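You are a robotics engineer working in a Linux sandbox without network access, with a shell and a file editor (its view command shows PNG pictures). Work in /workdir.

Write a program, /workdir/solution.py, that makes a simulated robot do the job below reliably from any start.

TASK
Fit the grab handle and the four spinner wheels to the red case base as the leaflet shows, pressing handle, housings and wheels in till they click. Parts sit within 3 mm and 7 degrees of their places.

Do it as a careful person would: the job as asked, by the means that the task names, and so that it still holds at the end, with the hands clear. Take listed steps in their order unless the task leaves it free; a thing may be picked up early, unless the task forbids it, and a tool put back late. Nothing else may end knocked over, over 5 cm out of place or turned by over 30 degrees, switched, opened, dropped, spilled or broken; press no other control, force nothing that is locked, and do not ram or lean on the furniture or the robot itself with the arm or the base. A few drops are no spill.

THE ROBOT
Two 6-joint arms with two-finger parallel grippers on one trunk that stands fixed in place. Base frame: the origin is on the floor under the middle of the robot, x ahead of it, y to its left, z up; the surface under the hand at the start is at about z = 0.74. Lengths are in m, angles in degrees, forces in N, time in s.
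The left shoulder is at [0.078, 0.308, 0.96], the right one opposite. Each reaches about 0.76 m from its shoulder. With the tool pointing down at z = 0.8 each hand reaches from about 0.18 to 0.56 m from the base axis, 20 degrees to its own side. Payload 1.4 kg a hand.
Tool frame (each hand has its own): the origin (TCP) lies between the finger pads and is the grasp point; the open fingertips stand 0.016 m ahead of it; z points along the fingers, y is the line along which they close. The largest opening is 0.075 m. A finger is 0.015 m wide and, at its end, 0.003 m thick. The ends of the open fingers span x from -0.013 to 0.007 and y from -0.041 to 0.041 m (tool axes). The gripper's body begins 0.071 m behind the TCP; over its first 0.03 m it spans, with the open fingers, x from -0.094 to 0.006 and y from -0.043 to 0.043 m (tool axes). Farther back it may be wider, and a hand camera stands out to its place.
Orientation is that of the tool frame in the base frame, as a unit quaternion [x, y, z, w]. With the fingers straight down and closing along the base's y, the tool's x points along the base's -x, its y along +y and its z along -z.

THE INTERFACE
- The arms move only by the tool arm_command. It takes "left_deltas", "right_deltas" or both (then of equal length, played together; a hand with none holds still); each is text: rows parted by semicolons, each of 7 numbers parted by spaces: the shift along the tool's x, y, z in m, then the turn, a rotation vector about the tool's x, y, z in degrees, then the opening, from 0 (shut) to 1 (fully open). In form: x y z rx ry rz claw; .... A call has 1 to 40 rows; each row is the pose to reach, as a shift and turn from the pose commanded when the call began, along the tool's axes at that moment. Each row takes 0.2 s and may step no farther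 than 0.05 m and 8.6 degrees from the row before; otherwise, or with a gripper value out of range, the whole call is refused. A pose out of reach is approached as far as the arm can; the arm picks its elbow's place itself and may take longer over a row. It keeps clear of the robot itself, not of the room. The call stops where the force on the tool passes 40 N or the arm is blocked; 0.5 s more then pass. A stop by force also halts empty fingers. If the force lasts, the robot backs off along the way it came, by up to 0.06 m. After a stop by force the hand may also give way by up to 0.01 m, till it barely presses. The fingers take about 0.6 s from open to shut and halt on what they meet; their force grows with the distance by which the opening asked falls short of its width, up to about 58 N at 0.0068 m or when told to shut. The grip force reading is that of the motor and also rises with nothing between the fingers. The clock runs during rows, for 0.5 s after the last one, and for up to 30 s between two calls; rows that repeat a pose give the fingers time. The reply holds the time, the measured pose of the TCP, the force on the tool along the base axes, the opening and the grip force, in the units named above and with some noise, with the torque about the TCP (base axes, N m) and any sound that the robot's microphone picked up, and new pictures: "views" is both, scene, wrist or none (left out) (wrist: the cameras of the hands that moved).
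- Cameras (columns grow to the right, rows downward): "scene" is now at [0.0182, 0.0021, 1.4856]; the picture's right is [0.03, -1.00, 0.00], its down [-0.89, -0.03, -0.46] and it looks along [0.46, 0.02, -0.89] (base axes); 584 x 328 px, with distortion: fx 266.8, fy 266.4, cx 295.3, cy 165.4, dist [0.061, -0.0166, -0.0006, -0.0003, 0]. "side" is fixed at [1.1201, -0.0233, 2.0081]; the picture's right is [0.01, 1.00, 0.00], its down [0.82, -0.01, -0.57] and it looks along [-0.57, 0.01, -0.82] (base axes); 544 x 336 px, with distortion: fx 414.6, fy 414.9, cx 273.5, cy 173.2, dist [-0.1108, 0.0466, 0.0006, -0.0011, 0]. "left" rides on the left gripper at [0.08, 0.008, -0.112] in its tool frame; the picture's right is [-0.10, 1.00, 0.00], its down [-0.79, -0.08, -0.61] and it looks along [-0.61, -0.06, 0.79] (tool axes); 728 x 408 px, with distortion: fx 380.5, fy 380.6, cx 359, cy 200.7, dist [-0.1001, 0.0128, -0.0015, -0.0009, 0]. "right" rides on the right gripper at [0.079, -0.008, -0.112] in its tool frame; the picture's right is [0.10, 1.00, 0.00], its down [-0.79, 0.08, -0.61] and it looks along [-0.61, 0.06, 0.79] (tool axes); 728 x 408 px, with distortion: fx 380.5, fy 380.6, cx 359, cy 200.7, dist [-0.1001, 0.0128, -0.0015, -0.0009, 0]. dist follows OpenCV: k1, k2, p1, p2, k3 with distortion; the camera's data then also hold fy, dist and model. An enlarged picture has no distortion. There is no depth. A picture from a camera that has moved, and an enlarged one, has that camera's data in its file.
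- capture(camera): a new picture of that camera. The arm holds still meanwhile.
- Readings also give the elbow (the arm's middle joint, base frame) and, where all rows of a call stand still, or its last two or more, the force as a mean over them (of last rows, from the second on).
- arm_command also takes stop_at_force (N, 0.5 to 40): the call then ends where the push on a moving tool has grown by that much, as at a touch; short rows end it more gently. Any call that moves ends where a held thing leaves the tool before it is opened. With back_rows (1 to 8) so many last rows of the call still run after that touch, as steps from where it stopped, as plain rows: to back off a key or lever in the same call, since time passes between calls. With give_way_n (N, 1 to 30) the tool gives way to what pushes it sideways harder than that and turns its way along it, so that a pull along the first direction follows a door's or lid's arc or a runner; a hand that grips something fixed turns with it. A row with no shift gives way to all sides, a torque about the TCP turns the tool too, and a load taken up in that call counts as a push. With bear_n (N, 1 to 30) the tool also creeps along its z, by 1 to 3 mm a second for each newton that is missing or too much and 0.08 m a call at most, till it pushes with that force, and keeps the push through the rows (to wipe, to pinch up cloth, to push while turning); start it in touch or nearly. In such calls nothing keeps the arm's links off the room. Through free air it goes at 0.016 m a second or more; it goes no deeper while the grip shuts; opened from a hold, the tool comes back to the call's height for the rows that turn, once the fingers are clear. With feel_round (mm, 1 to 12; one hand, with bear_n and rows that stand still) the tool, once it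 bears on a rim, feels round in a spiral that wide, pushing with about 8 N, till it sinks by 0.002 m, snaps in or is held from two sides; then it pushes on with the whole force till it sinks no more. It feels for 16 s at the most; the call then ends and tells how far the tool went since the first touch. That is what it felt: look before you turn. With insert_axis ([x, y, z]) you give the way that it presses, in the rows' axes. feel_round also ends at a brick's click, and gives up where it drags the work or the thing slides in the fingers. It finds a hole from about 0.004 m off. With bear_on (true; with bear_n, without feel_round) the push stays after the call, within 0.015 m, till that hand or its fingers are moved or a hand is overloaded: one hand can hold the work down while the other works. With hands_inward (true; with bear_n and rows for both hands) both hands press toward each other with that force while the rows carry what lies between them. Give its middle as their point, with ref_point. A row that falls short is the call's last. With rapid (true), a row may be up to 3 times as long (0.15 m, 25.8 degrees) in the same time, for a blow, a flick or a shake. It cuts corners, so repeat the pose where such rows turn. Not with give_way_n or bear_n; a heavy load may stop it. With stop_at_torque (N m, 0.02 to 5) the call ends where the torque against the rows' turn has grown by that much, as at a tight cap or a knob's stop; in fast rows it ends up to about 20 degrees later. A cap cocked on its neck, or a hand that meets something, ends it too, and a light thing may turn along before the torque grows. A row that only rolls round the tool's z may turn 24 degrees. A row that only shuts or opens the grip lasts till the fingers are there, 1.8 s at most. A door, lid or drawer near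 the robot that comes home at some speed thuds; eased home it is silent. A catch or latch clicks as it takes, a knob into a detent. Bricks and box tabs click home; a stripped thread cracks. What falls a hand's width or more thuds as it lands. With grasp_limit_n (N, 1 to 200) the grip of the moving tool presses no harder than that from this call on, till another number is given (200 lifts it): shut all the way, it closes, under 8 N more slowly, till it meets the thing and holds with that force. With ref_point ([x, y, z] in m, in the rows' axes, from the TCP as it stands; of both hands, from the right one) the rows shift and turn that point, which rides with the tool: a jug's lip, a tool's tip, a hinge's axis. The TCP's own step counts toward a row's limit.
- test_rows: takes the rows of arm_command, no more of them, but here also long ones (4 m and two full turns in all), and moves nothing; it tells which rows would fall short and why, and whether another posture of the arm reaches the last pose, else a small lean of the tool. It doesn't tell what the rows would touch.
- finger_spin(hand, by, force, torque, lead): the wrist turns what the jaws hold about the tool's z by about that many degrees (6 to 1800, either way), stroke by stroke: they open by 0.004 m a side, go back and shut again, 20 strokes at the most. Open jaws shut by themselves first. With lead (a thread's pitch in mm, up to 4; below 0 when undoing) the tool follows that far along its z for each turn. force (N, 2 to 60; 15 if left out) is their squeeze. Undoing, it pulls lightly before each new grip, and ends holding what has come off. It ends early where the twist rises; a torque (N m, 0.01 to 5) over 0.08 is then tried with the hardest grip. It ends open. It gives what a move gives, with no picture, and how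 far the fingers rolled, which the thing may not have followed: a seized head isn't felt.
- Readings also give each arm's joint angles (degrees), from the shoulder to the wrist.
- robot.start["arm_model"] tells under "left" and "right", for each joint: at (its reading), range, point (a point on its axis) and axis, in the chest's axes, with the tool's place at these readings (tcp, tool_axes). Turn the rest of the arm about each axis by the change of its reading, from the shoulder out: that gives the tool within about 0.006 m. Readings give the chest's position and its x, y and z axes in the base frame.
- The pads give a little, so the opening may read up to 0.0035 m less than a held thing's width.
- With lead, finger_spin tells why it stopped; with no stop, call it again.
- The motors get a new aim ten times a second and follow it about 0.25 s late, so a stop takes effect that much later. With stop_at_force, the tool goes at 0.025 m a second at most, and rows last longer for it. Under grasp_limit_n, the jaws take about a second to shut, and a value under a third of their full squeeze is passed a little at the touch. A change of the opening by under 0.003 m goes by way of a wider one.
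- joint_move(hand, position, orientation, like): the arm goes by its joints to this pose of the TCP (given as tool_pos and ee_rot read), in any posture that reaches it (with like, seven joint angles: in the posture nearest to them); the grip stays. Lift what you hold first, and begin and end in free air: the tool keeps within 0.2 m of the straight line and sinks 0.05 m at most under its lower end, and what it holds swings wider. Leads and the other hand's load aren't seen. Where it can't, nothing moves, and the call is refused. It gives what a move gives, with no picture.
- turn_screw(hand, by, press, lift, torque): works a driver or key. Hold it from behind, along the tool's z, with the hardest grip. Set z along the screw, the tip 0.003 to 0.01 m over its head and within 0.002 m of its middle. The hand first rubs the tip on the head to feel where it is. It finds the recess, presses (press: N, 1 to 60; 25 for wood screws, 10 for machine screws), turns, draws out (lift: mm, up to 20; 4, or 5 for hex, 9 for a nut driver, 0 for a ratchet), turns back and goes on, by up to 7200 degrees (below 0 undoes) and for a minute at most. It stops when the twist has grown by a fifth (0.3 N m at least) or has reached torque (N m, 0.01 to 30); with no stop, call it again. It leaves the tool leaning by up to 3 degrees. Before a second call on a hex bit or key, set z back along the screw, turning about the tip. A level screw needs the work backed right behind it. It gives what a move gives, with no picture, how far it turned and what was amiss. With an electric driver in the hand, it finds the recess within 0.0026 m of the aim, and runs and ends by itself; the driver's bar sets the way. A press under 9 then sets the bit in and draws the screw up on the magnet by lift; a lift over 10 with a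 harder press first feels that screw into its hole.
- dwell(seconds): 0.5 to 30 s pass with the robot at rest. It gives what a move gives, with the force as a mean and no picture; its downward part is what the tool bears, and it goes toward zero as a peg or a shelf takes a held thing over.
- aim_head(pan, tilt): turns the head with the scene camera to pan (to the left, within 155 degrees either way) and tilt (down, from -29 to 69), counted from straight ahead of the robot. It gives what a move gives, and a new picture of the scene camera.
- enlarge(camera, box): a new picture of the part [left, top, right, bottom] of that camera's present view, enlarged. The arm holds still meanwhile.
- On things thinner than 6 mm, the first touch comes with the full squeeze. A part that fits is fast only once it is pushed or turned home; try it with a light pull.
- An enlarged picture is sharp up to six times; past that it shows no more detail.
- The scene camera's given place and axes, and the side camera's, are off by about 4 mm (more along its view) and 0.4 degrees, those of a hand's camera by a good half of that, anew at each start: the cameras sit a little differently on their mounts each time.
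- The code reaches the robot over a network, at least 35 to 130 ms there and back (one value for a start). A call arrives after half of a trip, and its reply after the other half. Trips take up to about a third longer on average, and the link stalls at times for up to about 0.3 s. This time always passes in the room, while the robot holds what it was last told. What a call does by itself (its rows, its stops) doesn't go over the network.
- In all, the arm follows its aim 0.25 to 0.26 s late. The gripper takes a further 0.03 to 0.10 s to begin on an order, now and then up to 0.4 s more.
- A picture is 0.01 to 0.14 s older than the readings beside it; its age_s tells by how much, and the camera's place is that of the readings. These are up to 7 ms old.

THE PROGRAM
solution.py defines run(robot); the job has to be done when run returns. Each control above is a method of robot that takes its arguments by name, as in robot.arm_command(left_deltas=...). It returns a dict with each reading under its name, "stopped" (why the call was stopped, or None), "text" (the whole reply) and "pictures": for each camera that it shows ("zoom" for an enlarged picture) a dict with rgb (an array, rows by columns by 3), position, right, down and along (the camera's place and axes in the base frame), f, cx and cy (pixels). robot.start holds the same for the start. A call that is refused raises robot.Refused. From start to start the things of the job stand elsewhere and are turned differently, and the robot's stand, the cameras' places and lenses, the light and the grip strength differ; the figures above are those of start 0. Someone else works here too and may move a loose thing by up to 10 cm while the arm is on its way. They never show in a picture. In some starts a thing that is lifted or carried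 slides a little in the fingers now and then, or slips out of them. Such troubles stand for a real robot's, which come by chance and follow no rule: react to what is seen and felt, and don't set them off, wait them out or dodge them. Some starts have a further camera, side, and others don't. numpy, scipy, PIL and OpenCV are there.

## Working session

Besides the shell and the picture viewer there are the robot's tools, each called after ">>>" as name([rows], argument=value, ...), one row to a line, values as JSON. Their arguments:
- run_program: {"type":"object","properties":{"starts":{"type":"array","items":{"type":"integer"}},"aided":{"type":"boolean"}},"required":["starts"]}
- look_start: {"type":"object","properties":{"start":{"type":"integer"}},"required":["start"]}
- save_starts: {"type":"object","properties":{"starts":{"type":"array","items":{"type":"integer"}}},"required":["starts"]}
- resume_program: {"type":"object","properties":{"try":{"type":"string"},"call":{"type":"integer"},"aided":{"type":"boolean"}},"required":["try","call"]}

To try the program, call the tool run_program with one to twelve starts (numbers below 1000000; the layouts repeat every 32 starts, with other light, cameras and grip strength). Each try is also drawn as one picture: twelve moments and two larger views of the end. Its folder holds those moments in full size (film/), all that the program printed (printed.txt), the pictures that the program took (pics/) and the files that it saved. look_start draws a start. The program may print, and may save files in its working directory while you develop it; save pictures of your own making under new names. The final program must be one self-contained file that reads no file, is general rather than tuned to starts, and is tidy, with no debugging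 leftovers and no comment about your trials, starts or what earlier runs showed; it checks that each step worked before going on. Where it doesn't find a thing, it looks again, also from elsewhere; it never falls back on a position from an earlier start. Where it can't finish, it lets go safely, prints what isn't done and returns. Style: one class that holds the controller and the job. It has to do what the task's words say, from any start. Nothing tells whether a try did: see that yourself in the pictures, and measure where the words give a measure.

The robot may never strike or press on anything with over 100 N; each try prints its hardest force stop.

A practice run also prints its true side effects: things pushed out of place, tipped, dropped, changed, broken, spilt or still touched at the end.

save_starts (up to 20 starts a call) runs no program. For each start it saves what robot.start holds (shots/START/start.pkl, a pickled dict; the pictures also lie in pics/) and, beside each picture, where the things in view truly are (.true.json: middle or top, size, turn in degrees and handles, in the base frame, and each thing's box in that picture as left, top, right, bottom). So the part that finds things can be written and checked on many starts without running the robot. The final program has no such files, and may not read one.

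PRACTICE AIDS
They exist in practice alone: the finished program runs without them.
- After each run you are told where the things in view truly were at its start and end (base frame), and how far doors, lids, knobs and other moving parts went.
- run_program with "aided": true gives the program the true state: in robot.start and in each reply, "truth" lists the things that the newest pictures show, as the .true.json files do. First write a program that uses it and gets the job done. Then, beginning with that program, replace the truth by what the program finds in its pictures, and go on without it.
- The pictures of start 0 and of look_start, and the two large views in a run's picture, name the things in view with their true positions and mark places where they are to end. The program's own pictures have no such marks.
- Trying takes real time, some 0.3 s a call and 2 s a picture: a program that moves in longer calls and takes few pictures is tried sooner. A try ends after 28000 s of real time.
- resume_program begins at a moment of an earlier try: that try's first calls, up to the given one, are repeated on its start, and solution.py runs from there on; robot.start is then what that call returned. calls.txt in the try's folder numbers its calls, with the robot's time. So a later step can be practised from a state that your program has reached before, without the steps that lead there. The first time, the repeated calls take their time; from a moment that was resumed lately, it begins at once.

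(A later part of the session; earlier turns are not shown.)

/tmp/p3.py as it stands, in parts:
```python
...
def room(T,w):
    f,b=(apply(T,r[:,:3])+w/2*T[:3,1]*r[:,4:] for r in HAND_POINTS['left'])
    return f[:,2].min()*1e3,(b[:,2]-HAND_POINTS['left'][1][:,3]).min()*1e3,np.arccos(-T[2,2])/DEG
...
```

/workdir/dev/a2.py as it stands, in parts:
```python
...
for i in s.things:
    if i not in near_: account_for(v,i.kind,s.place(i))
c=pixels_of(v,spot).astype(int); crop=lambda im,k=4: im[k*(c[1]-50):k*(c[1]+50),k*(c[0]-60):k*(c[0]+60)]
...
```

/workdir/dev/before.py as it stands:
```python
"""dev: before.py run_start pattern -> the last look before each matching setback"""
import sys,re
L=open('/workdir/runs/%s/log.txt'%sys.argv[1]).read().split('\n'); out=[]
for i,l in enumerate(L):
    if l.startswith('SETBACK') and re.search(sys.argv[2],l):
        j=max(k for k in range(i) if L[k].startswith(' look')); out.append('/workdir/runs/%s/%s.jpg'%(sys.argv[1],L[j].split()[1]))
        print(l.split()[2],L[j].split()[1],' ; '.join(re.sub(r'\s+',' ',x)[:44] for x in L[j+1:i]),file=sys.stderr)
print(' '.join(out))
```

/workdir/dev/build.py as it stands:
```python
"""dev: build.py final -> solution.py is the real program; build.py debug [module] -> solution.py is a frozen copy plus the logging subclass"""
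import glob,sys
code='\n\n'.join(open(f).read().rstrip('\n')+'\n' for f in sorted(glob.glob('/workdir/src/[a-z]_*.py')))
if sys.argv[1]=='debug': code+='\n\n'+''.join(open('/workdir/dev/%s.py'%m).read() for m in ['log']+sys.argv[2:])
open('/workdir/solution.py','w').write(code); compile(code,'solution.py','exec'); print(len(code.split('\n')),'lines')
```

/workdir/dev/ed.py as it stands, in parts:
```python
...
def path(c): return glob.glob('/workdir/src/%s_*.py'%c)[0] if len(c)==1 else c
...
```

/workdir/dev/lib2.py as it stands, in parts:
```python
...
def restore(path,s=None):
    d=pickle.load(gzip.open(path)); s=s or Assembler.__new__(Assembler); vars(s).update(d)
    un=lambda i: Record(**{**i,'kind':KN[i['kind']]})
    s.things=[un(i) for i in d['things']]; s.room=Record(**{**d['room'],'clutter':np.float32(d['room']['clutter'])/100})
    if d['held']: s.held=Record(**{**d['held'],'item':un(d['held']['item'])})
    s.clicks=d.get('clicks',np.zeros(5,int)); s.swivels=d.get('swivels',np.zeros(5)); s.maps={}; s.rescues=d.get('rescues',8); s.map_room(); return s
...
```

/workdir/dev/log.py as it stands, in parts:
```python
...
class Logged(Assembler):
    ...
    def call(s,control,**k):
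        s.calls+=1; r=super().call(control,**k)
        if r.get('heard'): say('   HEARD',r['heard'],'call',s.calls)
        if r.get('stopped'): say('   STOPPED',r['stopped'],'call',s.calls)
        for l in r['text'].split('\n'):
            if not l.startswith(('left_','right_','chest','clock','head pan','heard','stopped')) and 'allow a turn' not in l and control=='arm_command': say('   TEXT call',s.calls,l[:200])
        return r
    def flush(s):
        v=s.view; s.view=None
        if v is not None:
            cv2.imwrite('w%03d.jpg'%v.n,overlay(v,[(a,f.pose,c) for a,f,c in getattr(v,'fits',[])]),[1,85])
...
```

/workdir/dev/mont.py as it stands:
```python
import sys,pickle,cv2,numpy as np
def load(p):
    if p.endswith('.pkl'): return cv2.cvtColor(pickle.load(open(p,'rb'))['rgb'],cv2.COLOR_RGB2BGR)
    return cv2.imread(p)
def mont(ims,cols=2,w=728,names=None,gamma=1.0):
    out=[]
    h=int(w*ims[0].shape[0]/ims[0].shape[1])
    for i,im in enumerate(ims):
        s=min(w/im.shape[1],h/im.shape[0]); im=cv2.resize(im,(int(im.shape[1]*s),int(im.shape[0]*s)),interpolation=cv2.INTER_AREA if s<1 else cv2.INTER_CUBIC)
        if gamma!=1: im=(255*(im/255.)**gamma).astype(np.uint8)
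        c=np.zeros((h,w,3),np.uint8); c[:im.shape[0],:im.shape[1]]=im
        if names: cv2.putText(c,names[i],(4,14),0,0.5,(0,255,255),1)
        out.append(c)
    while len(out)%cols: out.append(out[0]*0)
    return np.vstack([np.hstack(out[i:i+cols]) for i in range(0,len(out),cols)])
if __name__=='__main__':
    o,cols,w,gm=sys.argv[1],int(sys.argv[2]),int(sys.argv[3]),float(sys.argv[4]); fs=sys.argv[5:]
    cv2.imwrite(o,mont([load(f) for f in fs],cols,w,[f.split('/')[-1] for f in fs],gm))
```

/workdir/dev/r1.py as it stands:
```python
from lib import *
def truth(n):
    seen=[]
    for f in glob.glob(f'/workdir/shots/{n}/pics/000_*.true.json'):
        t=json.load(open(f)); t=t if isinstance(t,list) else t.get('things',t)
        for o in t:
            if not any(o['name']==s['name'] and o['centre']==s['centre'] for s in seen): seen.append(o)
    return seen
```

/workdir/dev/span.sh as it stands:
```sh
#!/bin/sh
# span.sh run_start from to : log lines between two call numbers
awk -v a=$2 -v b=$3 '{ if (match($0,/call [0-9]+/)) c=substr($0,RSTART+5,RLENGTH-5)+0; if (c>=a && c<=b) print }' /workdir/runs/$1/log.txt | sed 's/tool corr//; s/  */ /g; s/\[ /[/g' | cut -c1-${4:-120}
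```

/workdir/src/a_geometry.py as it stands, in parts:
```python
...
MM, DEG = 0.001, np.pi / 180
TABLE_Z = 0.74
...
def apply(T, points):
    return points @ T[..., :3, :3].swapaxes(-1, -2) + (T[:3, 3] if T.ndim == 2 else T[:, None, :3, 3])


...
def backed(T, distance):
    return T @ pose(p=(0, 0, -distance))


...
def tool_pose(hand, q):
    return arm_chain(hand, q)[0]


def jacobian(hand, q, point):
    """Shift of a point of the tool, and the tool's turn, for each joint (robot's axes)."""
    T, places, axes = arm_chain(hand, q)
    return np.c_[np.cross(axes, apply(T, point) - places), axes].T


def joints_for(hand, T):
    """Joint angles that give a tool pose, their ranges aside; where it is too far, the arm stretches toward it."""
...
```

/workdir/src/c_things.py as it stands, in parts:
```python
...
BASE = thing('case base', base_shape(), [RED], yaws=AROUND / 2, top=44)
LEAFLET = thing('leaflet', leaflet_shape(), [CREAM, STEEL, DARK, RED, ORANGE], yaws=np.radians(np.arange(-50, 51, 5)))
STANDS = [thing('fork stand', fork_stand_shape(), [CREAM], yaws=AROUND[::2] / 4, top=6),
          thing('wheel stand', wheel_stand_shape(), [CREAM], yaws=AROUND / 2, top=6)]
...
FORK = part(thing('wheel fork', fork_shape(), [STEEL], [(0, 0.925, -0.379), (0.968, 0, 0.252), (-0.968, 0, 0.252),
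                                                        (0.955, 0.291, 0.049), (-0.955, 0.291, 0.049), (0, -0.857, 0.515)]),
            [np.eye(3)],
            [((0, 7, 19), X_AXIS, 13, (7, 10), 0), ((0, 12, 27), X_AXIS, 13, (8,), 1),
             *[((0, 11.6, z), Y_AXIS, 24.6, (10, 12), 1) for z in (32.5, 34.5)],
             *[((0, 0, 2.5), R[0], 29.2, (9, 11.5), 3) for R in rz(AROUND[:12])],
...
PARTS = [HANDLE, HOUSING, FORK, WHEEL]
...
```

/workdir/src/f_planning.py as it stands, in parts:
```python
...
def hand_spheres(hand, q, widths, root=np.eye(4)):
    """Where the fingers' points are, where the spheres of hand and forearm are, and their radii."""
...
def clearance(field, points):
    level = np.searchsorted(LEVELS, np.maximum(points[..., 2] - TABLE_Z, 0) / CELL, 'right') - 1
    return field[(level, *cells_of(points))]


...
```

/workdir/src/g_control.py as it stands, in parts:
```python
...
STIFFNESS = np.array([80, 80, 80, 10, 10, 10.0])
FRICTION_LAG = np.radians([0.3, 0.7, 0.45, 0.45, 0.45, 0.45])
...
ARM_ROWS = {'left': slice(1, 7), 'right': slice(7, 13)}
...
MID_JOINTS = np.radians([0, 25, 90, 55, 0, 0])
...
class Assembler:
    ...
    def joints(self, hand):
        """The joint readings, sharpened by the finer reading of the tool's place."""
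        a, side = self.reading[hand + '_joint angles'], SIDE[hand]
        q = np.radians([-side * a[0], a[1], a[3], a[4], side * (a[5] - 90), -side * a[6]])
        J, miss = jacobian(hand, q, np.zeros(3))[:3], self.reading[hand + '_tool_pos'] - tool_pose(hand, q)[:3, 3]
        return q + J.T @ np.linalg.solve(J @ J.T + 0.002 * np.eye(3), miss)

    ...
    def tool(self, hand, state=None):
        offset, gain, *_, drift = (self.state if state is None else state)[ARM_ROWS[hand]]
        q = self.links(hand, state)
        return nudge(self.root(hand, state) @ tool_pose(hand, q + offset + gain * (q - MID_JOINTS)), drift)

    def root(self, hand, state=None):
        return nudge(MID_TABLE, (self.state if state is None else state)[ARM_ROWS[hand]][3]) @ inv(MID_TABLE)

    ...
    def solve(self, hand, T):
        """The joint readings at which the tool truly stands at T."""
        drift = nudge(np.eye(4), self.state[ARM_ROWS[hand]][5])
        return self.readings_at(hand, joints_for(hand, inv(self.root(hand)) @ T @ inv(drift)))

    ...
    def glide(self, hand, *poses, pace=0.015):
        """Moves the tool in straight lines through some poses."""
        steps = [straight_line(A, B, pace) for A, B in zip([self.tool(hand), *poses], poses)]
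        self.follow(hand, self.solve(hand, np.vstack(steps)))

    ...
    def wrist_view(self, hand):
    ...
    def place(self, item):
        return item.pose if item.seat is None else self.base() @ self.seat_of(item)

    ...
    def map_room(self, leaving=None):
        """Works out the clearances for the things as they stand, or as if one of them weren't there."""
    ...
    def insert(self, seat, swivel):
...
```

View /tmp/m.png

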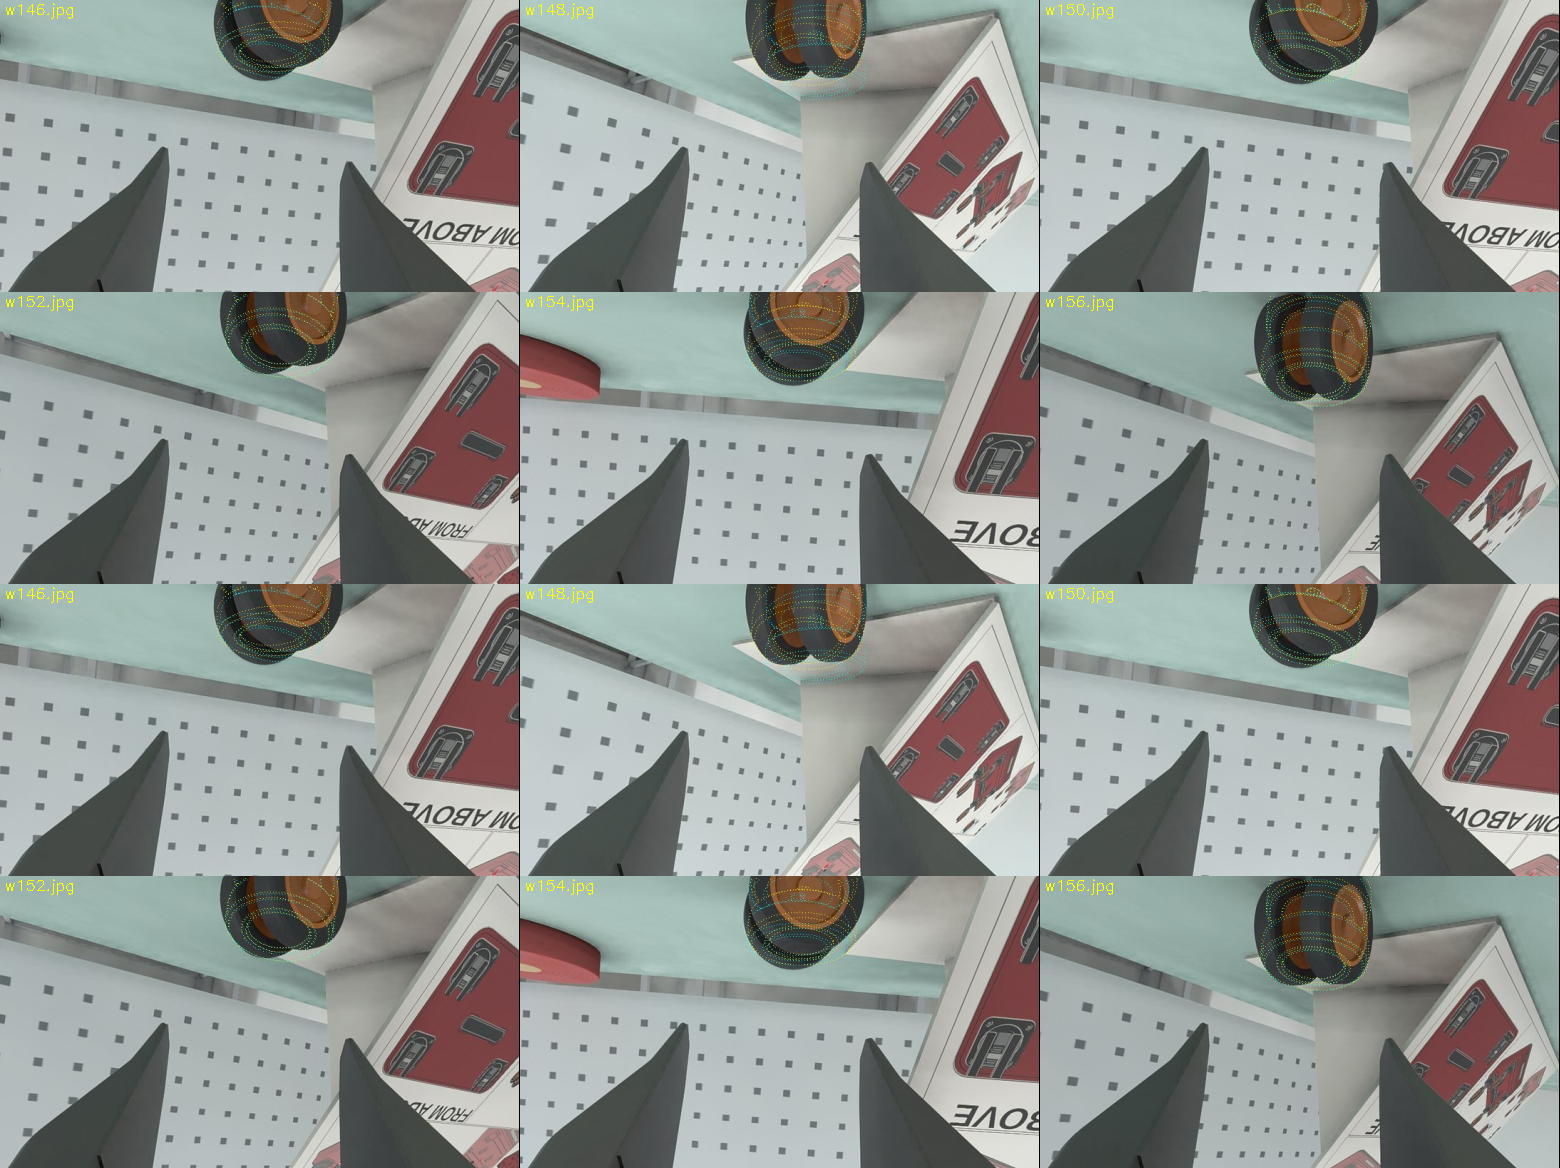

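```bash
cd /workdir; sed -i 's/if i not in near_:/if not any(i is j for j in near_):/' dev/a2.py; python3 dev/a2.py 019_start9 610 0.726 -0.112 wheel && cp /tmp/m.png /tmp/m1.png && python3 dev/a2.py 019_start13 682 0.647 -0.434 wheel && python3 -c "
import cv2,numpy as np; cv2.imwrite('/tmp/m.png',np.vstack([cv2.imread('/tmp/m1.png'),cv2.imread('/tmp/m.png')]))"; sed -i "s/and 'allow a turn' not in l/and 'allow a turn' not in l and 'stops so far' not in l/" dev/log.py; sed -i "s/| sed 's/| grep -v 'stops so far' | sed 's/" dev/span.sh
```

```text
1700 [(2008, 0, 90, 30, np.float64(0.24)), (2008, 0, 90, 75, np.float64(0.25)), (2008, 0, 90, 120, np.float64(0.25)), (2008, 0, 90, 165, np.float64(0.25)), (2008, 1, 90, -150, np.float64(0.26)), (2008, 1, 90, -105, np.float64(0.24)), (2008, 1, 90, -60, np.float64(0.25)), (2008, 1, 90, -15, np.float64(0.26)), (2006, 1, 90, 0, np.float64(0.24)), (2006, 1, 90, 45, np.float64(0.25)), (2006, 1, 90, 90, np.float64(0.25)), (2006, 1, 90, 135, np.float64(0.24)), (2006, 1, 90, 180, np.float64(0.25)), (2006, 1, 90, -135, np.float64(0.25))]
2211 [(2438, 0, 90, 0, np.float64(0.26)), (2438, 0, 90, 45, np.float64(0.26)), (2438, 0, 90, 90, np.float64(0.26)), (2438, 0, 90, 135, np.float64(0.26)), (2438, 1, 90, 180, np.float64(0.26)), (2438, 1, 90, -135, np.float64(0.25)), (2438, 1, 90, -90, np.float64(0.25)), (2438, 1, 90, -45, np.float64(0.25)), (2437, 1, 90, 15, np.float64(0.27)), (2437, 1, 90, 60, np.float64(0.25)), (2437, 1, 90, 105, np.float64(0.25)), (2437, 1, 90, 150, np.float64(0.24)), (2437, 1, 90, -165, np.float64(0.25)), (2437, 1, 90, -120, np.float64(0.25))]
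```

```bash
cd /workdir; dev/span.sh 019_start11 11 30 150 | head -40; grep -E "trim [0-9.]+ in . \[" runs/019_start11/log.txt | sed 's/  */ /g' | cut -c1-170; python3 dev/mont.py /tmp/m.png 3 520 1 $(python3 dev/before.py 019_start11 "get at" 2>/dev/null | cut -d' ' -f1,2,9,10,11) runs/019_start11/film/$(ls runs/019_start11/film | head -1)
```

```text
SURVEY s001 call 11 clock 9 real 62 cpu 24 (+22.9) missing [] ba0.52 le0.73 st0.69 st0.58 ho0.61 ho0.61 ho0.59 ho0.59 ha0.48 wh0.46 wh0.44 wh0.41 wh0.
 look w002 call 13 left [-4 -24 125 63 -12 34]
 fingers 0.67 n277 [0.2 2.6 -5.2 0.2 -0.3 0.2]
 base 0.61 n1004 [4. 5.4 -1.9 0.7 1.4 2.3]
 look w003 call 15 left [-33 -16 130 48 10 -33]
 base 0.62 n994 [-1.3 1.8 1.7 -0.2 -0.1 0.6]
 look w004 call 17 left [-13 2 109 62 -9 59]
 base 0.61 n936 [-1.5 0.2 -0.9 0.2 0.1 0.5]
 look w005 call 21 right [57 8 98 55 -6 16]
 fingers 0.65 n288 [0.5 -2.3 -0.6 -0.3 -0. -0.2]
 base 0.16 n976 [-0. 0. 0. -0. -0. -0.]
 look w006 call 23 right [62 35 76 61 -17 60]
 fingers 0.67 n286 [0. -0. -0.1 -0. 0. -0. ]
 base 0.22 n911 [0. 0. 0. -0. -0. -0.]
 look w007 call 25 right [46 22 91 50 10 -28]
 fingers 0.65 n290 [0. -0. 0.1 -0. 0. -0. ]
 base 0.27 n933 [-0. 0. 0. 0. 0. -0.]
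 look w008 call 27 right [58 30 76 63 -9 37]
 fingers 0.66 n289 [0. -0. 0. -0. 0. 0.]
 base 0.18 n930 [0. -0. 0. -0. -0. -0.]
 look w009 call 29 right [51 13 96 50 2 -4]
 fingers 0.60 n290 [0. -0. 0. -0. 0. -0.]
 base 0.13 n941 [0. 0. 0. -0. -0. -0.]
SETBACK call 29 RuntimeError: the right hand's camera can't make out the base
 trim 5.1 in 2 [0.4 1. 7.6 0.2 0.1 0.3] lag [ 0.3 1.7 1. -1. 0.5 -0.2] [-0.7, -1.9, 5.0]
 trim 40.8 in 2 [12.5 2.8 59.8 0.2 -0.4 -0.5] lag [ 1.5 6. 7.5 -12.7 0.5 1.3] [0.2, -0.2, 1.2]
 trim 5.3 in 2 [ 0.3 1.9 7.7 0. 0.2 -0. ] lag [ 0.1 1.8 1.5 -1. 0.9 -0.5] [2.1, 1.9, 5.8]
 trim 40.7 in 2 [12.1 2.1 59.8 0.1 -0.3 -0.5] lag [ 1.4 6.2 7.4 -12.7 -0.4 1.1] [0.2, -0.1, 0.7]
 trim 5.1 in 2 [-2.2 0.8 7.2 0.6 0.8 0.3] lag [ 0.2 1.8 0.6 -1.1 -1.4 0.1] [-1.0, -3.7, 6.2]
 trim 40.5 in 2 [12.7 2.6 59.3 0. -0.3 -0.5] lag [ 1.5 6.3 7.6 -12.5 -0.4 1.3] [0.8, 0.1, 0.4]
 trim 8.1 in 2 [ 2.9 -1.3 11.8 0.2 -0.5 -0.3] lag [ 0.5 3. 1.6 -0.8 1.4 -0.2] [1.8, -0.7, 9.5]
 trim 5.4 in 2 [-2.9 1.5 7.3 1.1 1.8 0.4] lag [ 0.4 1.9 0.7 -0.9 -1.9 0.2] [-0.8, -2.9, 7.3]
 trim 3.7 in 3 [-3.2 -0.4 -1.3 -0.2 0.5 0.2] lag [-0.4 -0.9 0.1 0.2 -0.5 -0.4] [3.3, 2.1, -1.9]
 trim 3.8 in 0 [-3.4 -0.6 -1.6 -0.2 0.7 0.2] lag [-0.4 -0.9 0.1 0.2 -0.5 -0.4] [3.3, 2.1, -1.9]
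 trim 3.1 in 3 [-0.2 1.7 -1.3 0. -0.4 -0.3] lag [-0. -0.6 0.1 0. -0.9 0.2] [3.0, 2.1, -1.1]
 trim 8.1 in 2 [-0.7 -1.8 12. 0.6 -0.1 -0.1] lag [ 0.1 3. 1.2 -1.9 0.7 0.8] [-1.9, 0.3, 11.1]
 trim 11.7 in 2 [-4.6 -1.5 16.7 -1.6 2.6 0.2] lag [-0.8 3.7 1.2 -3.8 3.2 -0.7] [-2.2, 6.9, 22.6]
 trim 10.8 in 2 [-2.5 -2.3 15.6 -2.2 1.7 0. ] lag [-0.9 3.4 0.8 -3.1 3. -1.1] [-1.6, 6.9, 22.3]
 trim 9.9 in 2 [-4.4 -2.2 13.9 -2.1 1.6 -0.8] lag [-0.8 3.4 0.6 -3.1 2.3 -1.3] [-3.0, 6.0, 17.6]
 trim 5.9 in 2 [-0.2 -3.2 8.2 -1.1 0.2 0.1] lag [-0.3 2.2 0.6 -1.3 1.5 -0.6] [0.1, 2.0, 9.0]
 trim 5.1 in 2 [-1. 1.2 7.4 1.2 -0. -0.5] lag [ 0.1 2.1 1.2 -1.9 0.1 0.3] [-0.7, -1.5, 8.4]
 trim 4.5 in 2 [0.5 0.2 6.7 0.2 0.2 0.3] lag [-0.3 2.3 0.9 -1.5 -0.7 0.4] [-0.6, 0.9, 8.4]
 trim 8.4 in 2 [-1.5 -0.9 12.4 -1.4 1.1 0.1] lag [-0.9 3.2 0.8 -2.8 2.3 -0.9] [-3.1, 6.1, 20.0]
 trim 7.7 in 2 [-3.6 -1.4 10.8 -1.4 1.2 -0.3] lag [-0.5 3.1 0.5 -2.7 1.8 -0.7] [-2.3, 6.0, 17.5]
 trim 7.3 in 2 [-0.6 -0.9 10.8 -1.3 0.8 0.1] lag [-0.7 2.8 0.6 -2.3 1.8 -0.6] [-2.2, 4.4, 16.5]
```

View /tmp/m.png

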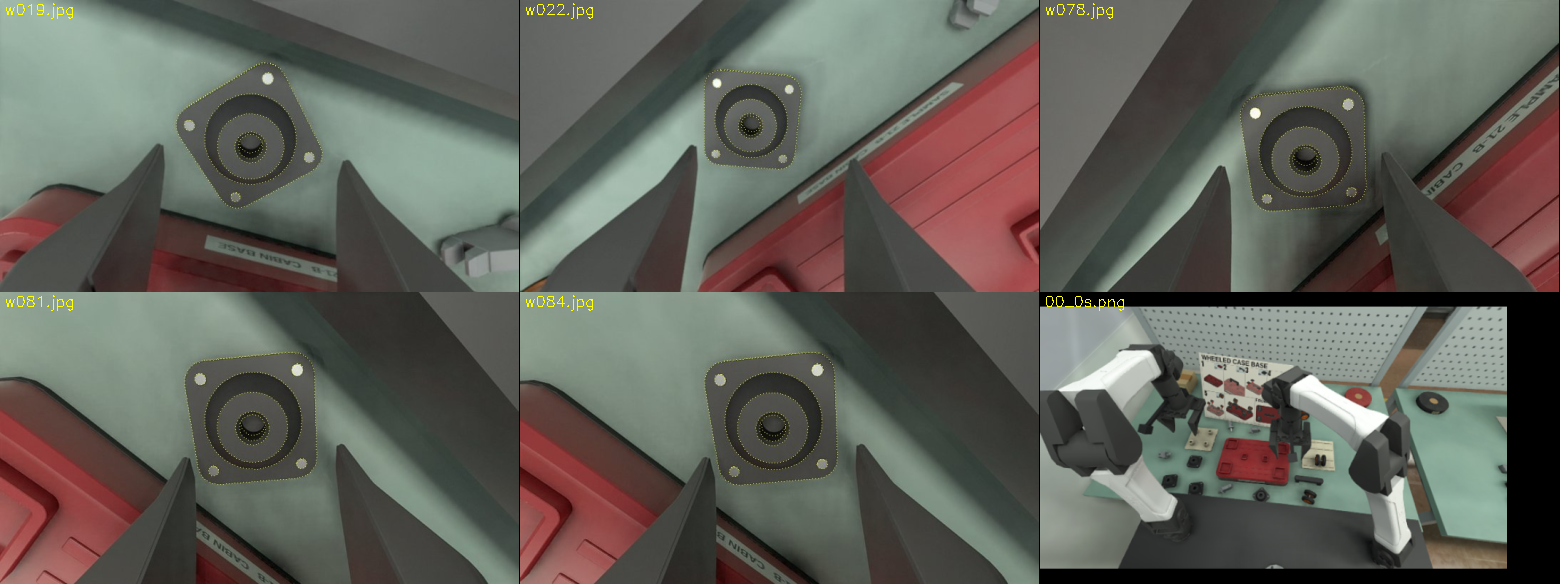

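```bash
cd /workdir; dev/span.sh 019_start11 30 66 130 | grep -v fingers | head -24; echo; dev/span.sh 019_start13 368 420 170 | grep -v "opening\|SURVEY"; python3 dev/mont.py /tmp/m.png 3 520 1 $(python3 dev/before.py 019_start13 "force" 2>/dev/null) runs/019_start11/w005.jpg runs/019_start11/w007.jpg runs/019_start13/s$(grep -B1 "for\|PLAN skew 0 wheel fork right (0.3" runs/019_start13/log.txt | grep SURVEY | grep "call 3[67]" | tail -1 | cut -c9-11).jpg
```

```text
 opening 82.8 -> 74.8 call 31
SURVEY s010 call 43 clock 77 real 112 cpu 31 (+1.4) missing [] ba0.51 le0.73 st0.68 st0.56 ho0.62 ho0.61 ho0.59 ho0.59 ha0.47 wh0.
 look w011 call 45 left [-6 -26 126 61 -12 30]
 base 0.60 n1041 [0.4 -0.2 -0.3 -0. 0. -0. ]
 look w012 call 47 left [-33 -16 130 47 10 -34]
 base 0.62 n988 [0.2 -0.2 0.5 0.1 -0.1 0.2]
 look w013 call 49 left [-16 5 113 55 -9 56]
 base 0.61 n894 [-0.2 0.5 -0.3 0.1 -0. 0.1]
 look w014 call 53 right [57 10 95 56 -6 16]
 base 0.57 n915 [16.9 -35.2 6.7 0.1 10.8 -2.5]
 look w015 call 55 right [67 31 78 53 -21 67]
 base 0.55 n966 [-2. 1.1 -1.3 -0.3 -0.3 -0.3]
 look w016 call 57 right [55 34 70 57 0 -18]
 base 0.55 n887 [-2.3 3.5 -2.6 -0.3 1.1 -0.4]
LABEL -0.58 yaw 90

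PLAN skew 0 wheel fork right (0.334 -0.232 0.755) up 104 risk 7.6 tilt 44 cpu 1.3
 look w092 call 374 right [-12 -4 153 14 39 -63]
 part 0.53 n208 [-1.4 2. -0.2 1. -0.9 0.2]
 grip w24.6 open 38.6 tilt 45 [10.4 11.6 40.5]
 look w093 call 376 right [-13 11 158 -5 40 -65]
 part 0.51 n189 [1.2 0.7 1. 0.6 -0.2 0.1]
 trim 2.2 in 2
 STOPPED stopped in row 1 (right hand): the force on the tool passed its limit at 40 N (the readings are from after the stop); the commanded pose is now the measured one 
SETBACK call 380 RuntimeError: the right arm stopped: stopped in row 1 (right hand): the force on the tool passed its limit at 40 N (the readings are from after the stop)
PLAN skew 0 wheel fork right (0.335 -0.229 0.755) up 104 risk 11.4 tilt 44 cpu 2.4
 look w095 call 394 right [-12 -2 151 16 40 -66]
 part 0.54 n207 [-0.9 1.7 0.3 1. -0.8 0.3]
 grip w24.6 open 38.6 tilt 45 [10.4 11.6 40.5]
 look w096 call 396 right [-13 12 155 -2 41 -68]
 part 0.50 n189 [0.5 1.5 -0.1 1. -0.1 -0.7]
 STOPPED stopped in row 5 (right hand): the force on the tool passed its limit at 40 N (the readings are from after the stop); the commanded pose is now the measured one 
SETBACK call 397 RuntimeError: the right arm stopped: stopped in row 5 (right hand): the force on the tool passed its limit at 40 N (the readings are from after the stop)
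PLAN skew 0 wheel fork right (0.336 -0.229 0.755) up 104 risk 15.5 tilt 44 cpu 16.9
 look w098 call 411 right [-12 -2 151 16 40 -67]
 part 0.52 n210 [-1.3 1.9 -0. 1.3 -0.6 0.2]
 grip w24.6 open 38.6 tilt 45 [10.4 11.6 40.5]
 look w099 call 413 right [-13 13 155 -2 41 -68]
 part 0.51 n189 [0.6 0.7 -0. 0.1 -0.5 -0. ]
 trim 3.0 in 2 [-2.8 -2.8 2.1 0.4 0.2 -1. ] lag [1. 1.9 -0.2 -2.6 -0.8 -0.6] [-7.2, -6.2, 17.0]
 STOPPED stopped in row 1 (right hand): the force on the tool passed its limit at 40 N (the readings are from after the stop); the commanded pose is now the measured one 
SETBACK call 417 RuntimeError: the right arm stopped: stopped in row 1 (right hand): the force on the tool passed its limit at 40 N (the readings are from after the stop)
```

View /tmp/m.png

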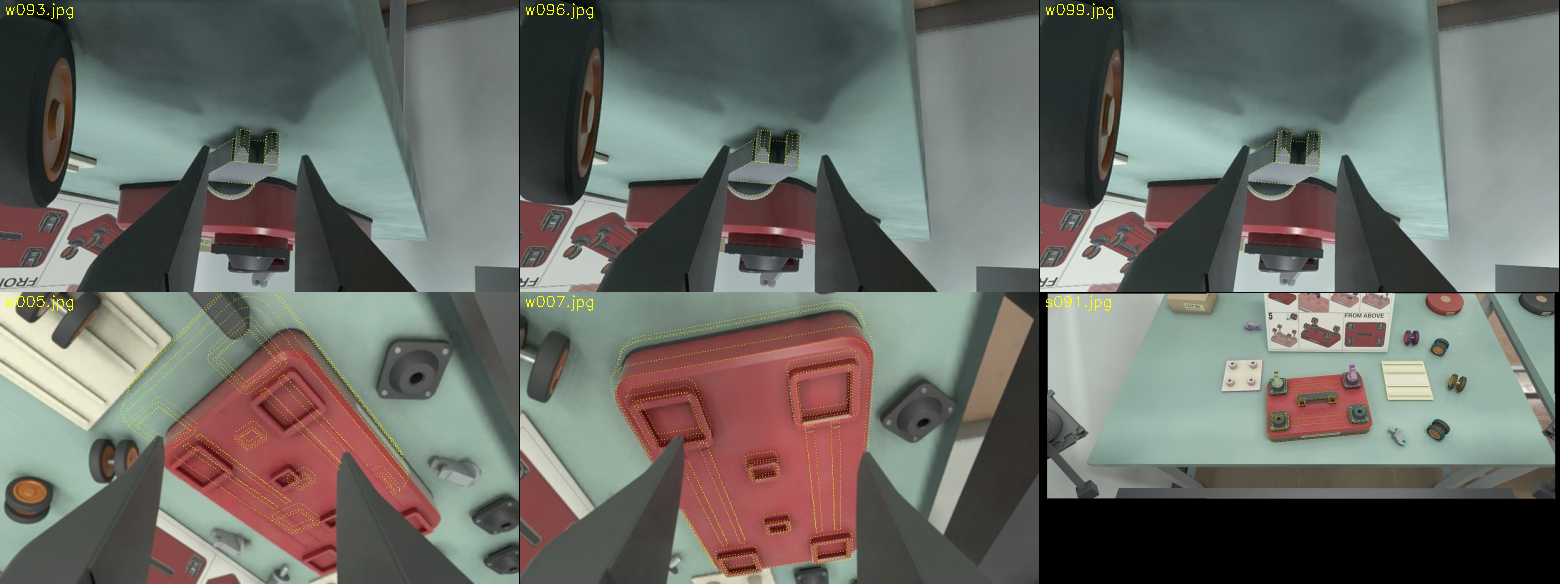

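```bash
cd /workdir; cat > dev/a3.py <<'E'
from lib2 import *
run=sys.argv[1]
for call in map(int,sys.argv[2:]):
    p=[f for f in sorted(glob.glob('/workdir/runs/%s/state*.pk'%run)) if int(f[-7:-3])<=call][-1]; s=restore(p)
    row=[l.split() for l in open('/workdir/runs/%s/trace.txt'%run) if int(l.split()[0])<=call][-1]; h='left' if row[1]=='l' else 'right'; a=np.radians(np.array(row[2:],float)).reshape(4,6)
    off,gain=s.state[ARM_ROWS[h]][:2]; q=a[3]+off+gain*(a[3]-MID_JOINTS); T=s.root(h)@tool_pose(h,q)
    it=min((i for i in s.things if i.kind in PARTS),key=lambda i:norm(s.place(i)[:3,3]-T[:3,3])); s.map_room(leaving=it)
    print(call,row[0],'q',q/DEG,'offsets',off/DEG,'tcp',T[:3,3].round(3).tolist(),'lag',(a[1]-a[2])/DEG)
    for w in (0.039,0.025) if it.kind is FORK else (0.07,):
        f,sp,r=hand_spheres(h,q[None],np.array([w]),s.root(h)); c=clearance(s.room.field,sp[0])-r; g=sp[0,:,2]-TABLE_Z-r; cf=clearance(s.room.field,f[0]); loc=lambda P:(apply(inv(T),P)*1e3).round().tolist()
        print('  w',w,'finger h %.1f'%((f[0,:,2].min()-TABLE_Z)*1e3),'finger c',[(round(cf[k]*1e3),loc(f[0,k])) for k in np.argsort(cf)[:2]],'body',[(round(c[k]*1e3),loc(sp[0,k]),r[k]) for k in np.argsort(c)[:3]],'table',[(round(g[k]*1e3),loc(sp[0,k])) for k in np.argsort(g)[:1]])
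E
python3 dev/a3.py 019_start13 379 416; python3 dev/a3.py 019_start11 74 93 207 385 410 510; ls runs/019_start13/film runs/019_start11/film; grep -E "^(37[89]|38[01]) " runs/019_start13/calls.txt
```

```text
379 379 q [ -9.56  16.75 158.99 -14.48  41.16 -62.03] offsets [-0.52  0.13  0.61  0.41  1.89 -1.8 ] tcp [0.299, -0.264, 0.757] lag [ 1.38  2.01  0.19 -1.85  1.03 -0.6 ]
  w 0.039 finger h 0.7 finger c [(21, [12.0, -40.0, -49.0]), (24, [11.0, -38.0, -42.0])] body [(11, [11.0, -49.0, -58.0], np.float64(0.0)), (20, [8.0, -43.0, -71.0], np.float64(0.0)), (20, [-6.0, -50.0, -58.0], np.float64(0.0))] table [(19, [104.0, -22.0, -106.0])]
  w 0.025 finger h 0.7 finger c [(25, [12.0, -33.0, -49.0]), (31, [11.0, -31.0, -42.0])] body [(18, [11.0, -43.0, -58.0], np.float64(0.0)), (20, [8.0, -43.0, -71.0], np.float64(0.0)), (25, [-6.0, -42.0, -58.0], np.float64(0.0))] table [(19, [104.0, -22.0, -106.0])]
416 416 q [ -9.72  17.85 157.53 -12.68  42.56 -64.13] offsets [-0.52  0.13  0.61  0.41  1.89 -1.8 ] tcp [0.301, -0.262, 0.756] lag [ 0.95  1.85 -0.15 -2.58 -0.84 -0.61]
  w 0.039 finger h 0.2 finger c [(20, [12.0, -40.0, -49.0]), (23, [11.0, -38.0, -42.0])] body [(9, [11.0, -50.0, -58.0], np.float64(0.0)), (20, [8.0, -43.0, -71.0], np.float64(0.0)), (22, [-6.0, -50.0, -58.0], np.float64(0.0))] table [(17, [104.0, -22.0, -106.0])]
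  w 0.025 finger h 0.3 finger c [(26, [12.0, -33.0, -49.0]), (30, [11.0, -31.0, -42.0])] body [(14, [11.0, -42.0, -58.0], np.float64(0.0)), (20, [8.0, -43.0, -71.0], np.float64(0.0)), (26, [-6.0, -42.0, -58.0], np.float64(0.0))] table [(17, [104.0, -22.0, -106.0])]
74 74 q [63.61 55.58 77.34 55.02 12.04 50.88] offsets [-1.44  1.05  2.69  6.08  2.26 -2.83] tcp [0.2, 0.086, 0.772] lag [ 0.26  1.73  0.97 -1.02  0.45 -0.19]
  w 0.07 finger h 14.5 finger c [(10, [7.0, 39.0, 12.0]), (10, [7.0, 41.0, 16.0])] body [(10, [-91.0, -65.0, -58.0], np.float64(0.0)), (12, [-74.0, -65.0, -58.0], np.float64(0.0)), (15, [74.0, -22.0, -106.0], np.float64(0.0))] table [(63, [-91.0, -65.0, -58.0])]
93 93 q [ 59.88  32.33 106.3   36.13  14.45 104.03] offsets [-1.44  1.05  2.69  6.08  2.26 -2.83] tcp [0.213, 0.086, 0.825] lag [  1.47   6.04   7.55 -12.68   0.5    1.27]
  w 0.07 finger h 68.1 finger c [(5, [11.0, -53.0, -42.0]), (5, [12.0, -55.0, -49.0])] body [(2, [11.0, -65.0, -58.0], np.float64(0.0)), (12, [-6.0, -65.0, -58.0], np.float64(0.0)), (17, [11.0, -39.0, -58.0], np.float64(0.0))] table [(115, [-91.0, -65.0, -58.0])]
207 207 q [61.11 46.89 94.92 40.1  16.31 75.67] offsets [-1.44  1.05  2.69  6.08  2.26 -2.83] tcp [0.197, 0.085, 0.773] lag [ 0.44  1.89  0.67 -0.93 -1.88  0.21]
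  w 0.07 finger h 15.2 finger c [(5, [7.0, -38.0, 16.0]), (5, [7.0, -41.0, 12.0])] body [(6, [-91.0, -65.0, -58.0], np.float64(0.0)), (12, [-91.0, -39.0, -58.0], np.float64(0.0)), (13, [-74.0, -39.0, -58.0], np.float64(0.0))] table [(60, [-91.0, -65.0, -58.0])]
385 385 q [-54.11  37.87 109.27  48.38  -3.33 -10.64] offsets [ 0.1   0.45 -0.31  1.81  0.3   2.81] tcp [0.203, 0.083, 0.775] lag [ 0.1   3.01  1.22 -1.94  0.67  0.78]
  w 0.07 finger h 18.8 finger c [(0, [9.0, -40.0, -14.0]), (0, [9.0, -45.0, -14.0])] body [(0, [11.0, -65.0, -58.0], np.float64(0.0)), (2, [-6.0, -65.0, -58.0], np.float64(0.0)), (10, [8.0, -43.0, -71.0], np.float64(0.0))] table [(67, [-91.0, -65.0, -58.0])]
410 410 q [-33.86  22.08 137.77  24.37 -18.71 -80.44] offsets [ 0.1   0.45 -0.31  1.81  0.3   2.81] tcp [0.209, 0.094, 0.778] lag [-0.84  3.74  1.22 -3.83  3.18 -0.7 ]
  w 0.07 finger h 21.3 finger c [(0, [-27.0, -45.0, -14.0]), (0, [7.0, 41.0, 16.0])] body [(0, [11.0, 65.0, -58.0], np.float64(0.0)), (7, [-6.0, 65.0, -58.0], np.float64(0.0)), (14, [11.0, 39.0, -58.0], np.float64(0.0))] table [(63, [-91.0, -65.0, -58.0])]
510 510 q [-53.89  38.73 109.44  48.    -2.9  -10.24] offsets [ 0.1   0.45 -0.31  1.81  0.3   2.81] tcp [0.204, 0.087, 0.771] lag [ 0.13  2.09  1.2  -1.95  0.1   0.31]
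  w 0.07 finger h 13.9 finger c [(0, [9.0, -45.0, -14.0]), (0, [9.0, -47.0, -21.0])] body [(0, [11.0, -65.0, -58.0], np.float64(0.0)), (2, [-6.0, -65.0, -58.0], np.float64(0.0)), (7, [-91.0, 39.0, -58.0], np.float64(0.0))] table [(61, [-91.0, -65.0, -58.0])]
runs/019_start11/film:
00_0s.png
01_43s.png
02_71s.png
03_94s.png
04_130s.png
05_178s.png
06_246s.png
07_314s.png
08_388s.png
09_480s.png
10_631s.png
11_765s.png

runs/019_start13/film:
00_0s.png
01_43s.png
02_80s.png
03_117s.png
04_152s.png
05_217s.png
06_270s.png
07_393s.png
08_524s.png
09_729s.png
10_856s.png
11_971s.png
378 464.4 s arm_command
379 465.1 s arm_command
380 465.9 s arm_command
381 466.9 s arm_command
```

```bash
cd /workdir; cat > /tmp/t.py <<'E'
import sys; sys.path.insert(0,'/workdir/dev')
from lib2 import *
fr=FRICTION_LAG*STIFFNESS; S=np.array(list(product((-1,1),repeat=6)))
for q in ([-9.6,16.8,159,-14.5,41,-62],[0,17,150,0,41,0],[0,17,140,0,41,0],[0,20,120,30,0,0],[0,40,80,40,0,0],[0,60,50,20,0,0],[0,70,30,20,0,0],[0,30,100,20,70,0]):
    J=jacobian('right',np.radians(q),np.zeros(3)); F=np.linalg.solve(J.T,(S*fr).T)[:3]; print(q,'worst friction force %.1f'%norm(F,axis=0).max())
J=jacobian('right',np.radians([-9.72,17.85,157.53,-12.68,42.56,-64.13]),np.zeros(3)); print(np.linalg.solve(J.T,-np.radians([0.95,1.85,-0.15,-2.58,-0.84,-0.61])*STIFFNESS))
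E
python3 /tmp/t.py; awk '$1>=376 && $1<=382 || $1>=396 && $1<=399' runs/019_start13/trace.txt | cut -c1-200; cat runs/0{14,19}*/trace.txt | awk '$17>150{print FILENAME,$1,$15,$16,$17,$18,$19,$20}' | wc -l;  grep -h "^ look" runs/0{14,19}*/log.txt | tr -d '[]' | awk '$8>146{print $5,$6,$7,$8,$9,$10,$11}' | sort -k4 -n | tail -22 | tr '\n' ';'
```

```text
[-9.6, 16.8, 159, -14.5, 41, -62] worst friction force 8.4
[0, 17, 150, 0, 41, 0] worst friction force 7.5
[0, 17, 140, 0, 41, 0] worst friction force 6.9
[0, 20, 120, 30, 0, 0] worst friction force 6.4
[0, 40, 80, 40, 0, 0] worst friction force 8.4
[0, 60, 50, 20, 0, 0] worst friction force 14.4
[0, 70, 30, 20, 0, 0] worst friction force 31.5
[0, 30, 100, 20, 70, 0] worst friction force 8.2
[-6.46 -7.24 18.52 -0.24  0.26  0.12]
377 r -8.57 17.64 157.97 -15.86 39.5 -60.08 -8.29 18.39 158.37 -16.36 39.25 -59.78 -9.41 17.02 157.87 -14.22 39.98 -60.51 -9.57 16.98 157.85 -14.19 40.03 -60.49
378 r -7.8 16.98 157.85 -15.15 38.2 -59.57 -7.52 18.39 158.37 -15.65 37.96 -59.17 -8.8 16.71 158.12 -14.69 39.1 -59.7 -8.95 16.67 158.1 -14.67 39.15 -59.69
379 r -8.95 17.81 158.1 -16.14 40.04 -60.33 -7.52 18.72 158.37 -16.65 40.46 -60.8 -8.9 16.71 158.18 -14.8 39.43 -60.2 -9.05 16.67 158.16 -14.78 39.38 -60.21
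49
right -12 -4 153 14 39 -63;right 12 -2 153 19 43 -72;left -14 2 154 -7 6 -96;left -25 14 154 -43 23 -15;left -25 8 154 -36 22 -15;left -26 8 154 -37 23 -15;left 1 6 154 -26 -73 39;right 1 1 154 23 47 -90;left -14 2 155 -8 8 -97;left -4 1 155 21 30 -90;left -5 0 155 20 -11 62;left -8 -7 155 12 7 -66;left 36 10 155 -7 -41 64;right -13 12 155 -2 41 -68;right -13 13 155 -2 41 -68;right 17 0 155 10 41 -66;left -27 -1 157 -31 24 -17;right -4 11 157 15 47 -96;right 13 12 157 0 42 -72;left -15 9 158 -17 8 -99;left -16 9 158 -17 8 -99;right -13 11 158 -5 40 -65;cat: 'runs/014*/trace.txt': No such file or directory
```

```bash
cd /workdir; ls runs/019_start13/state03[89]*; cat > dev/probe1.py <<'E'
import gzip
def resumed(robot,path):
    s=Logged(robot); d=pickle.load(gzip.open(path)); KN={k.name:k for k in PARTS+STANDS+[BASE,LEAFLET]}
    room=s.room; vars(s).update(d); un=lambda i: Record(**{**i,'kind':KN[i['kind']]})
    s.things=[un(i) for i in d['things']]; s.room=Record(**{**vars(room),**d['room'],'clutter':np.float32(d['room']['clutter'])/100}); s.map_room(); return s
def run(robot):
    s=resumed(robot,'/workdir/runs/019_start13/state0392.pk'); h='right'; s.reading=s.call('dwell',seconds=0.5); s.opening[h]=0.0386
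    row=[l.split() for l in open('/workdir/runs/019_start13/trace.txt') if int(l.split()[0])<=396][-1]; s.aim[h]=np.radians(np.array(row[8:14],float))
    T=s.tool(h)
    for d in np.arange(5,31,2.5):
        try: s.glide(h,backed(T,-d*MM),pace=0.003)
        except RuntimeError as e: print(e); break
        q=joints_for(h,inv(s.root(h))@s.tool(h)); f=hand_spheres(h,q[None],np.array([.0386]),s.root(h))[0]
        print(d,'q',s.joints(h)/DEG,'lag',(s.aim[h]-s.joints(h))/DEG,s.reading[h+'_contact_force'],'fh %.1f'%((f[0,:,2].min()-TABLE_Z)*1e3))
        if norm(s.reading[h+'_contact_force'])>20: break
    s.wrist_view(h); s.flush(); cv2.imwrite('head.png',s.call('enlarge',camera='scene',box=[330,150,520,290])['pictures']['zoom']['rgb'][...,::-1])
    try: cv2.imwrite('side.png',s.call('enlarge',camera='side',box=[130,110,260,200])['pictures']['zoom']['rgb'][...,::-1])
    except Exception as e: print(e)
E
python3 dev/build.py debug probe1
```

```text
runs/019_start13/state0392.pk
1980 lines
```

>>> resume_program(try="runs/019_start13", call=396)

```text
start 13: the program ran to its end; ended at 497 s after 13 calls; force stops 1, the hardest at 40 N; side effects: none; picture: runs/020_start13/film.png
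truly, at the start (base frame, m): red case base middle [0.42, -0.006, 0.767], turned -84.0 degrees; wheel fork middle [0.643, 0.215, 0.753], turned -53.0 degrees; wheel fork middle [0.556, 0.079, 0.754], turned 108.0 degrees; wheel fork middle [0.758, 0.237, 0.754], turned 174.0 degrees; wheel fork middle [0.523, 0.36, 0.753], turned -59.0 degrees; swivel housing middle [0.312, 0.232, 0.754], turned -70.0 degrees; twin wheel middle [0.499, -0.451, 0.765], turned -112.0 degrees; swivel housing middle [0.414, 0.288, 0.754], turned 110.0 degrees; twin wheel middle [0.691, -0.344, 0.765], turned -92.0 degrees; swivel housing middle [0.434, 0.207, 0.754], turned -95.0 degrees; twin wheel middle [0.647, -0.434, 0.765], turned 145.0 degrees; swivel housing middle [0.399, 0.385, 0.754], turned -120.0 degrees; twin wheel middle [0.34, -0.351, 0.765], turned -47.0 degrees; grab handle middle [0.335, -0.235, 0.758], turned -40.0 degrees; wheel stand middle [0.525, -0.3, 0.745], turned -90.0 degrees; fork stand middle [0.543, 0.24, 0.752], turned -88.0 degrees
truly, at the end (base frame, m): red case base middle [0.42, -0.007, 0.767], turned -84.0 degrees; wheel fork middle [0.33, -0.232, 0.753], turned -117.0 degrees; wheel fork middle [0.493, -0.112, 0.823], turned -83.0 degrees; wheel fork middle [0.758, 0.237, 0.754], turned 174.0 degrees; wheel fork middle [0.47, 0.111, 0.823], turned -84.0 degrees; swivel housing middle [0.488, -0.112, 0.798], turned -84.0 degrees; twin wheel middle [0.499, -0.451, 0.765], turned -112.0 degrees; swivel housing middle [0.375, -0.124, 0.798], turned 6.0 degrees; twin wheel middle [0.691, -0.344, 0.765], turned -92.0 degrees; swivel housing middle [0.352, 0.099, 0.798], turned -174.0 degrees; twin wheel middle [0.647, -0.434, 0.765], turned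 145.0 degrees; swivel housing middle [0.466, 0.111, 0.798], turned -174.0 degrees; twin wheel middle [0.34, -0.351, 0.765], turned -47.0 degrees; grab handle middle [0.42, -0.007, 0.803], turned 96.0 degrees; wheel stand middle [0.525, -0.3, 0.745], turned -90.0 degrees
5.0 q [-12.   14.  155.8  -4.5  40.4 -67.2] lag [ 0.5  0.4  0.3 -0.4 -0.5  0.8] [-0.4, -0.9, 0.8] fh 8.8
7.5 q [-11.6  14.9 155.8  -5.5  40.4 -66.8] lag [ 0.6  0.2  0.3 -0.5 -0.7  1.1] [-0.8, -0.5, 1.7] fh 6.5
10.0 q [-10.8  14.8 156.   -6.7  40.1 -65.4] lag [ 0.3 -0.5  0.2 -0.5 -0.5  0.3] [0.7, -0.1, 0.2] fh 6.6
12.5 q [-10.4  15.8 156.   -8.5  40.  -64.9] lag [ 0.3  0.4 -0.7  0.2 -0.5  0.4] [-0.9, -0.4, 1.4] fh 4.2
15.0 q [ -9.7  16.3 156.1  -9.5  39.8 -64.1] lag [ 0.1  0.6 -0.7  0.1 -0.4  0.2] [-0.4, -0.6, 0.7] fh 3.0
17.5 q [ -9.4  17.  156.  -10.4  39.7 -63.6] lag [ 0.2  0.5 -0.6 -0.1 -0.4  0.3] [-1.2, 0.0, 1.8] fh 0.9
20.0 q [ -9.2  17.1 156.  -10.7  39.6 -62.8] lag [ 0.6  1.1 -0.6 -0.9 -0.5  0.1] [-5.1, -3.7, 8.2] fh 0.5
22.5 q [ -9.2  17.2 156.5 -11.8  39.6 -62.3] lag [ 1.   1.7  0.  -0.8 -0.6  0.2] [-6.0, -7.1, 15.8] fh 0.4
25.0 q [ -9.1  17.2 156.4 -11.9  39.6 -61.4] lag [ 1.4  2.4 -0.9 -1.8 -0.7 -0.1] [-9.3, -7.6, 17.5] fh 0.2
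```

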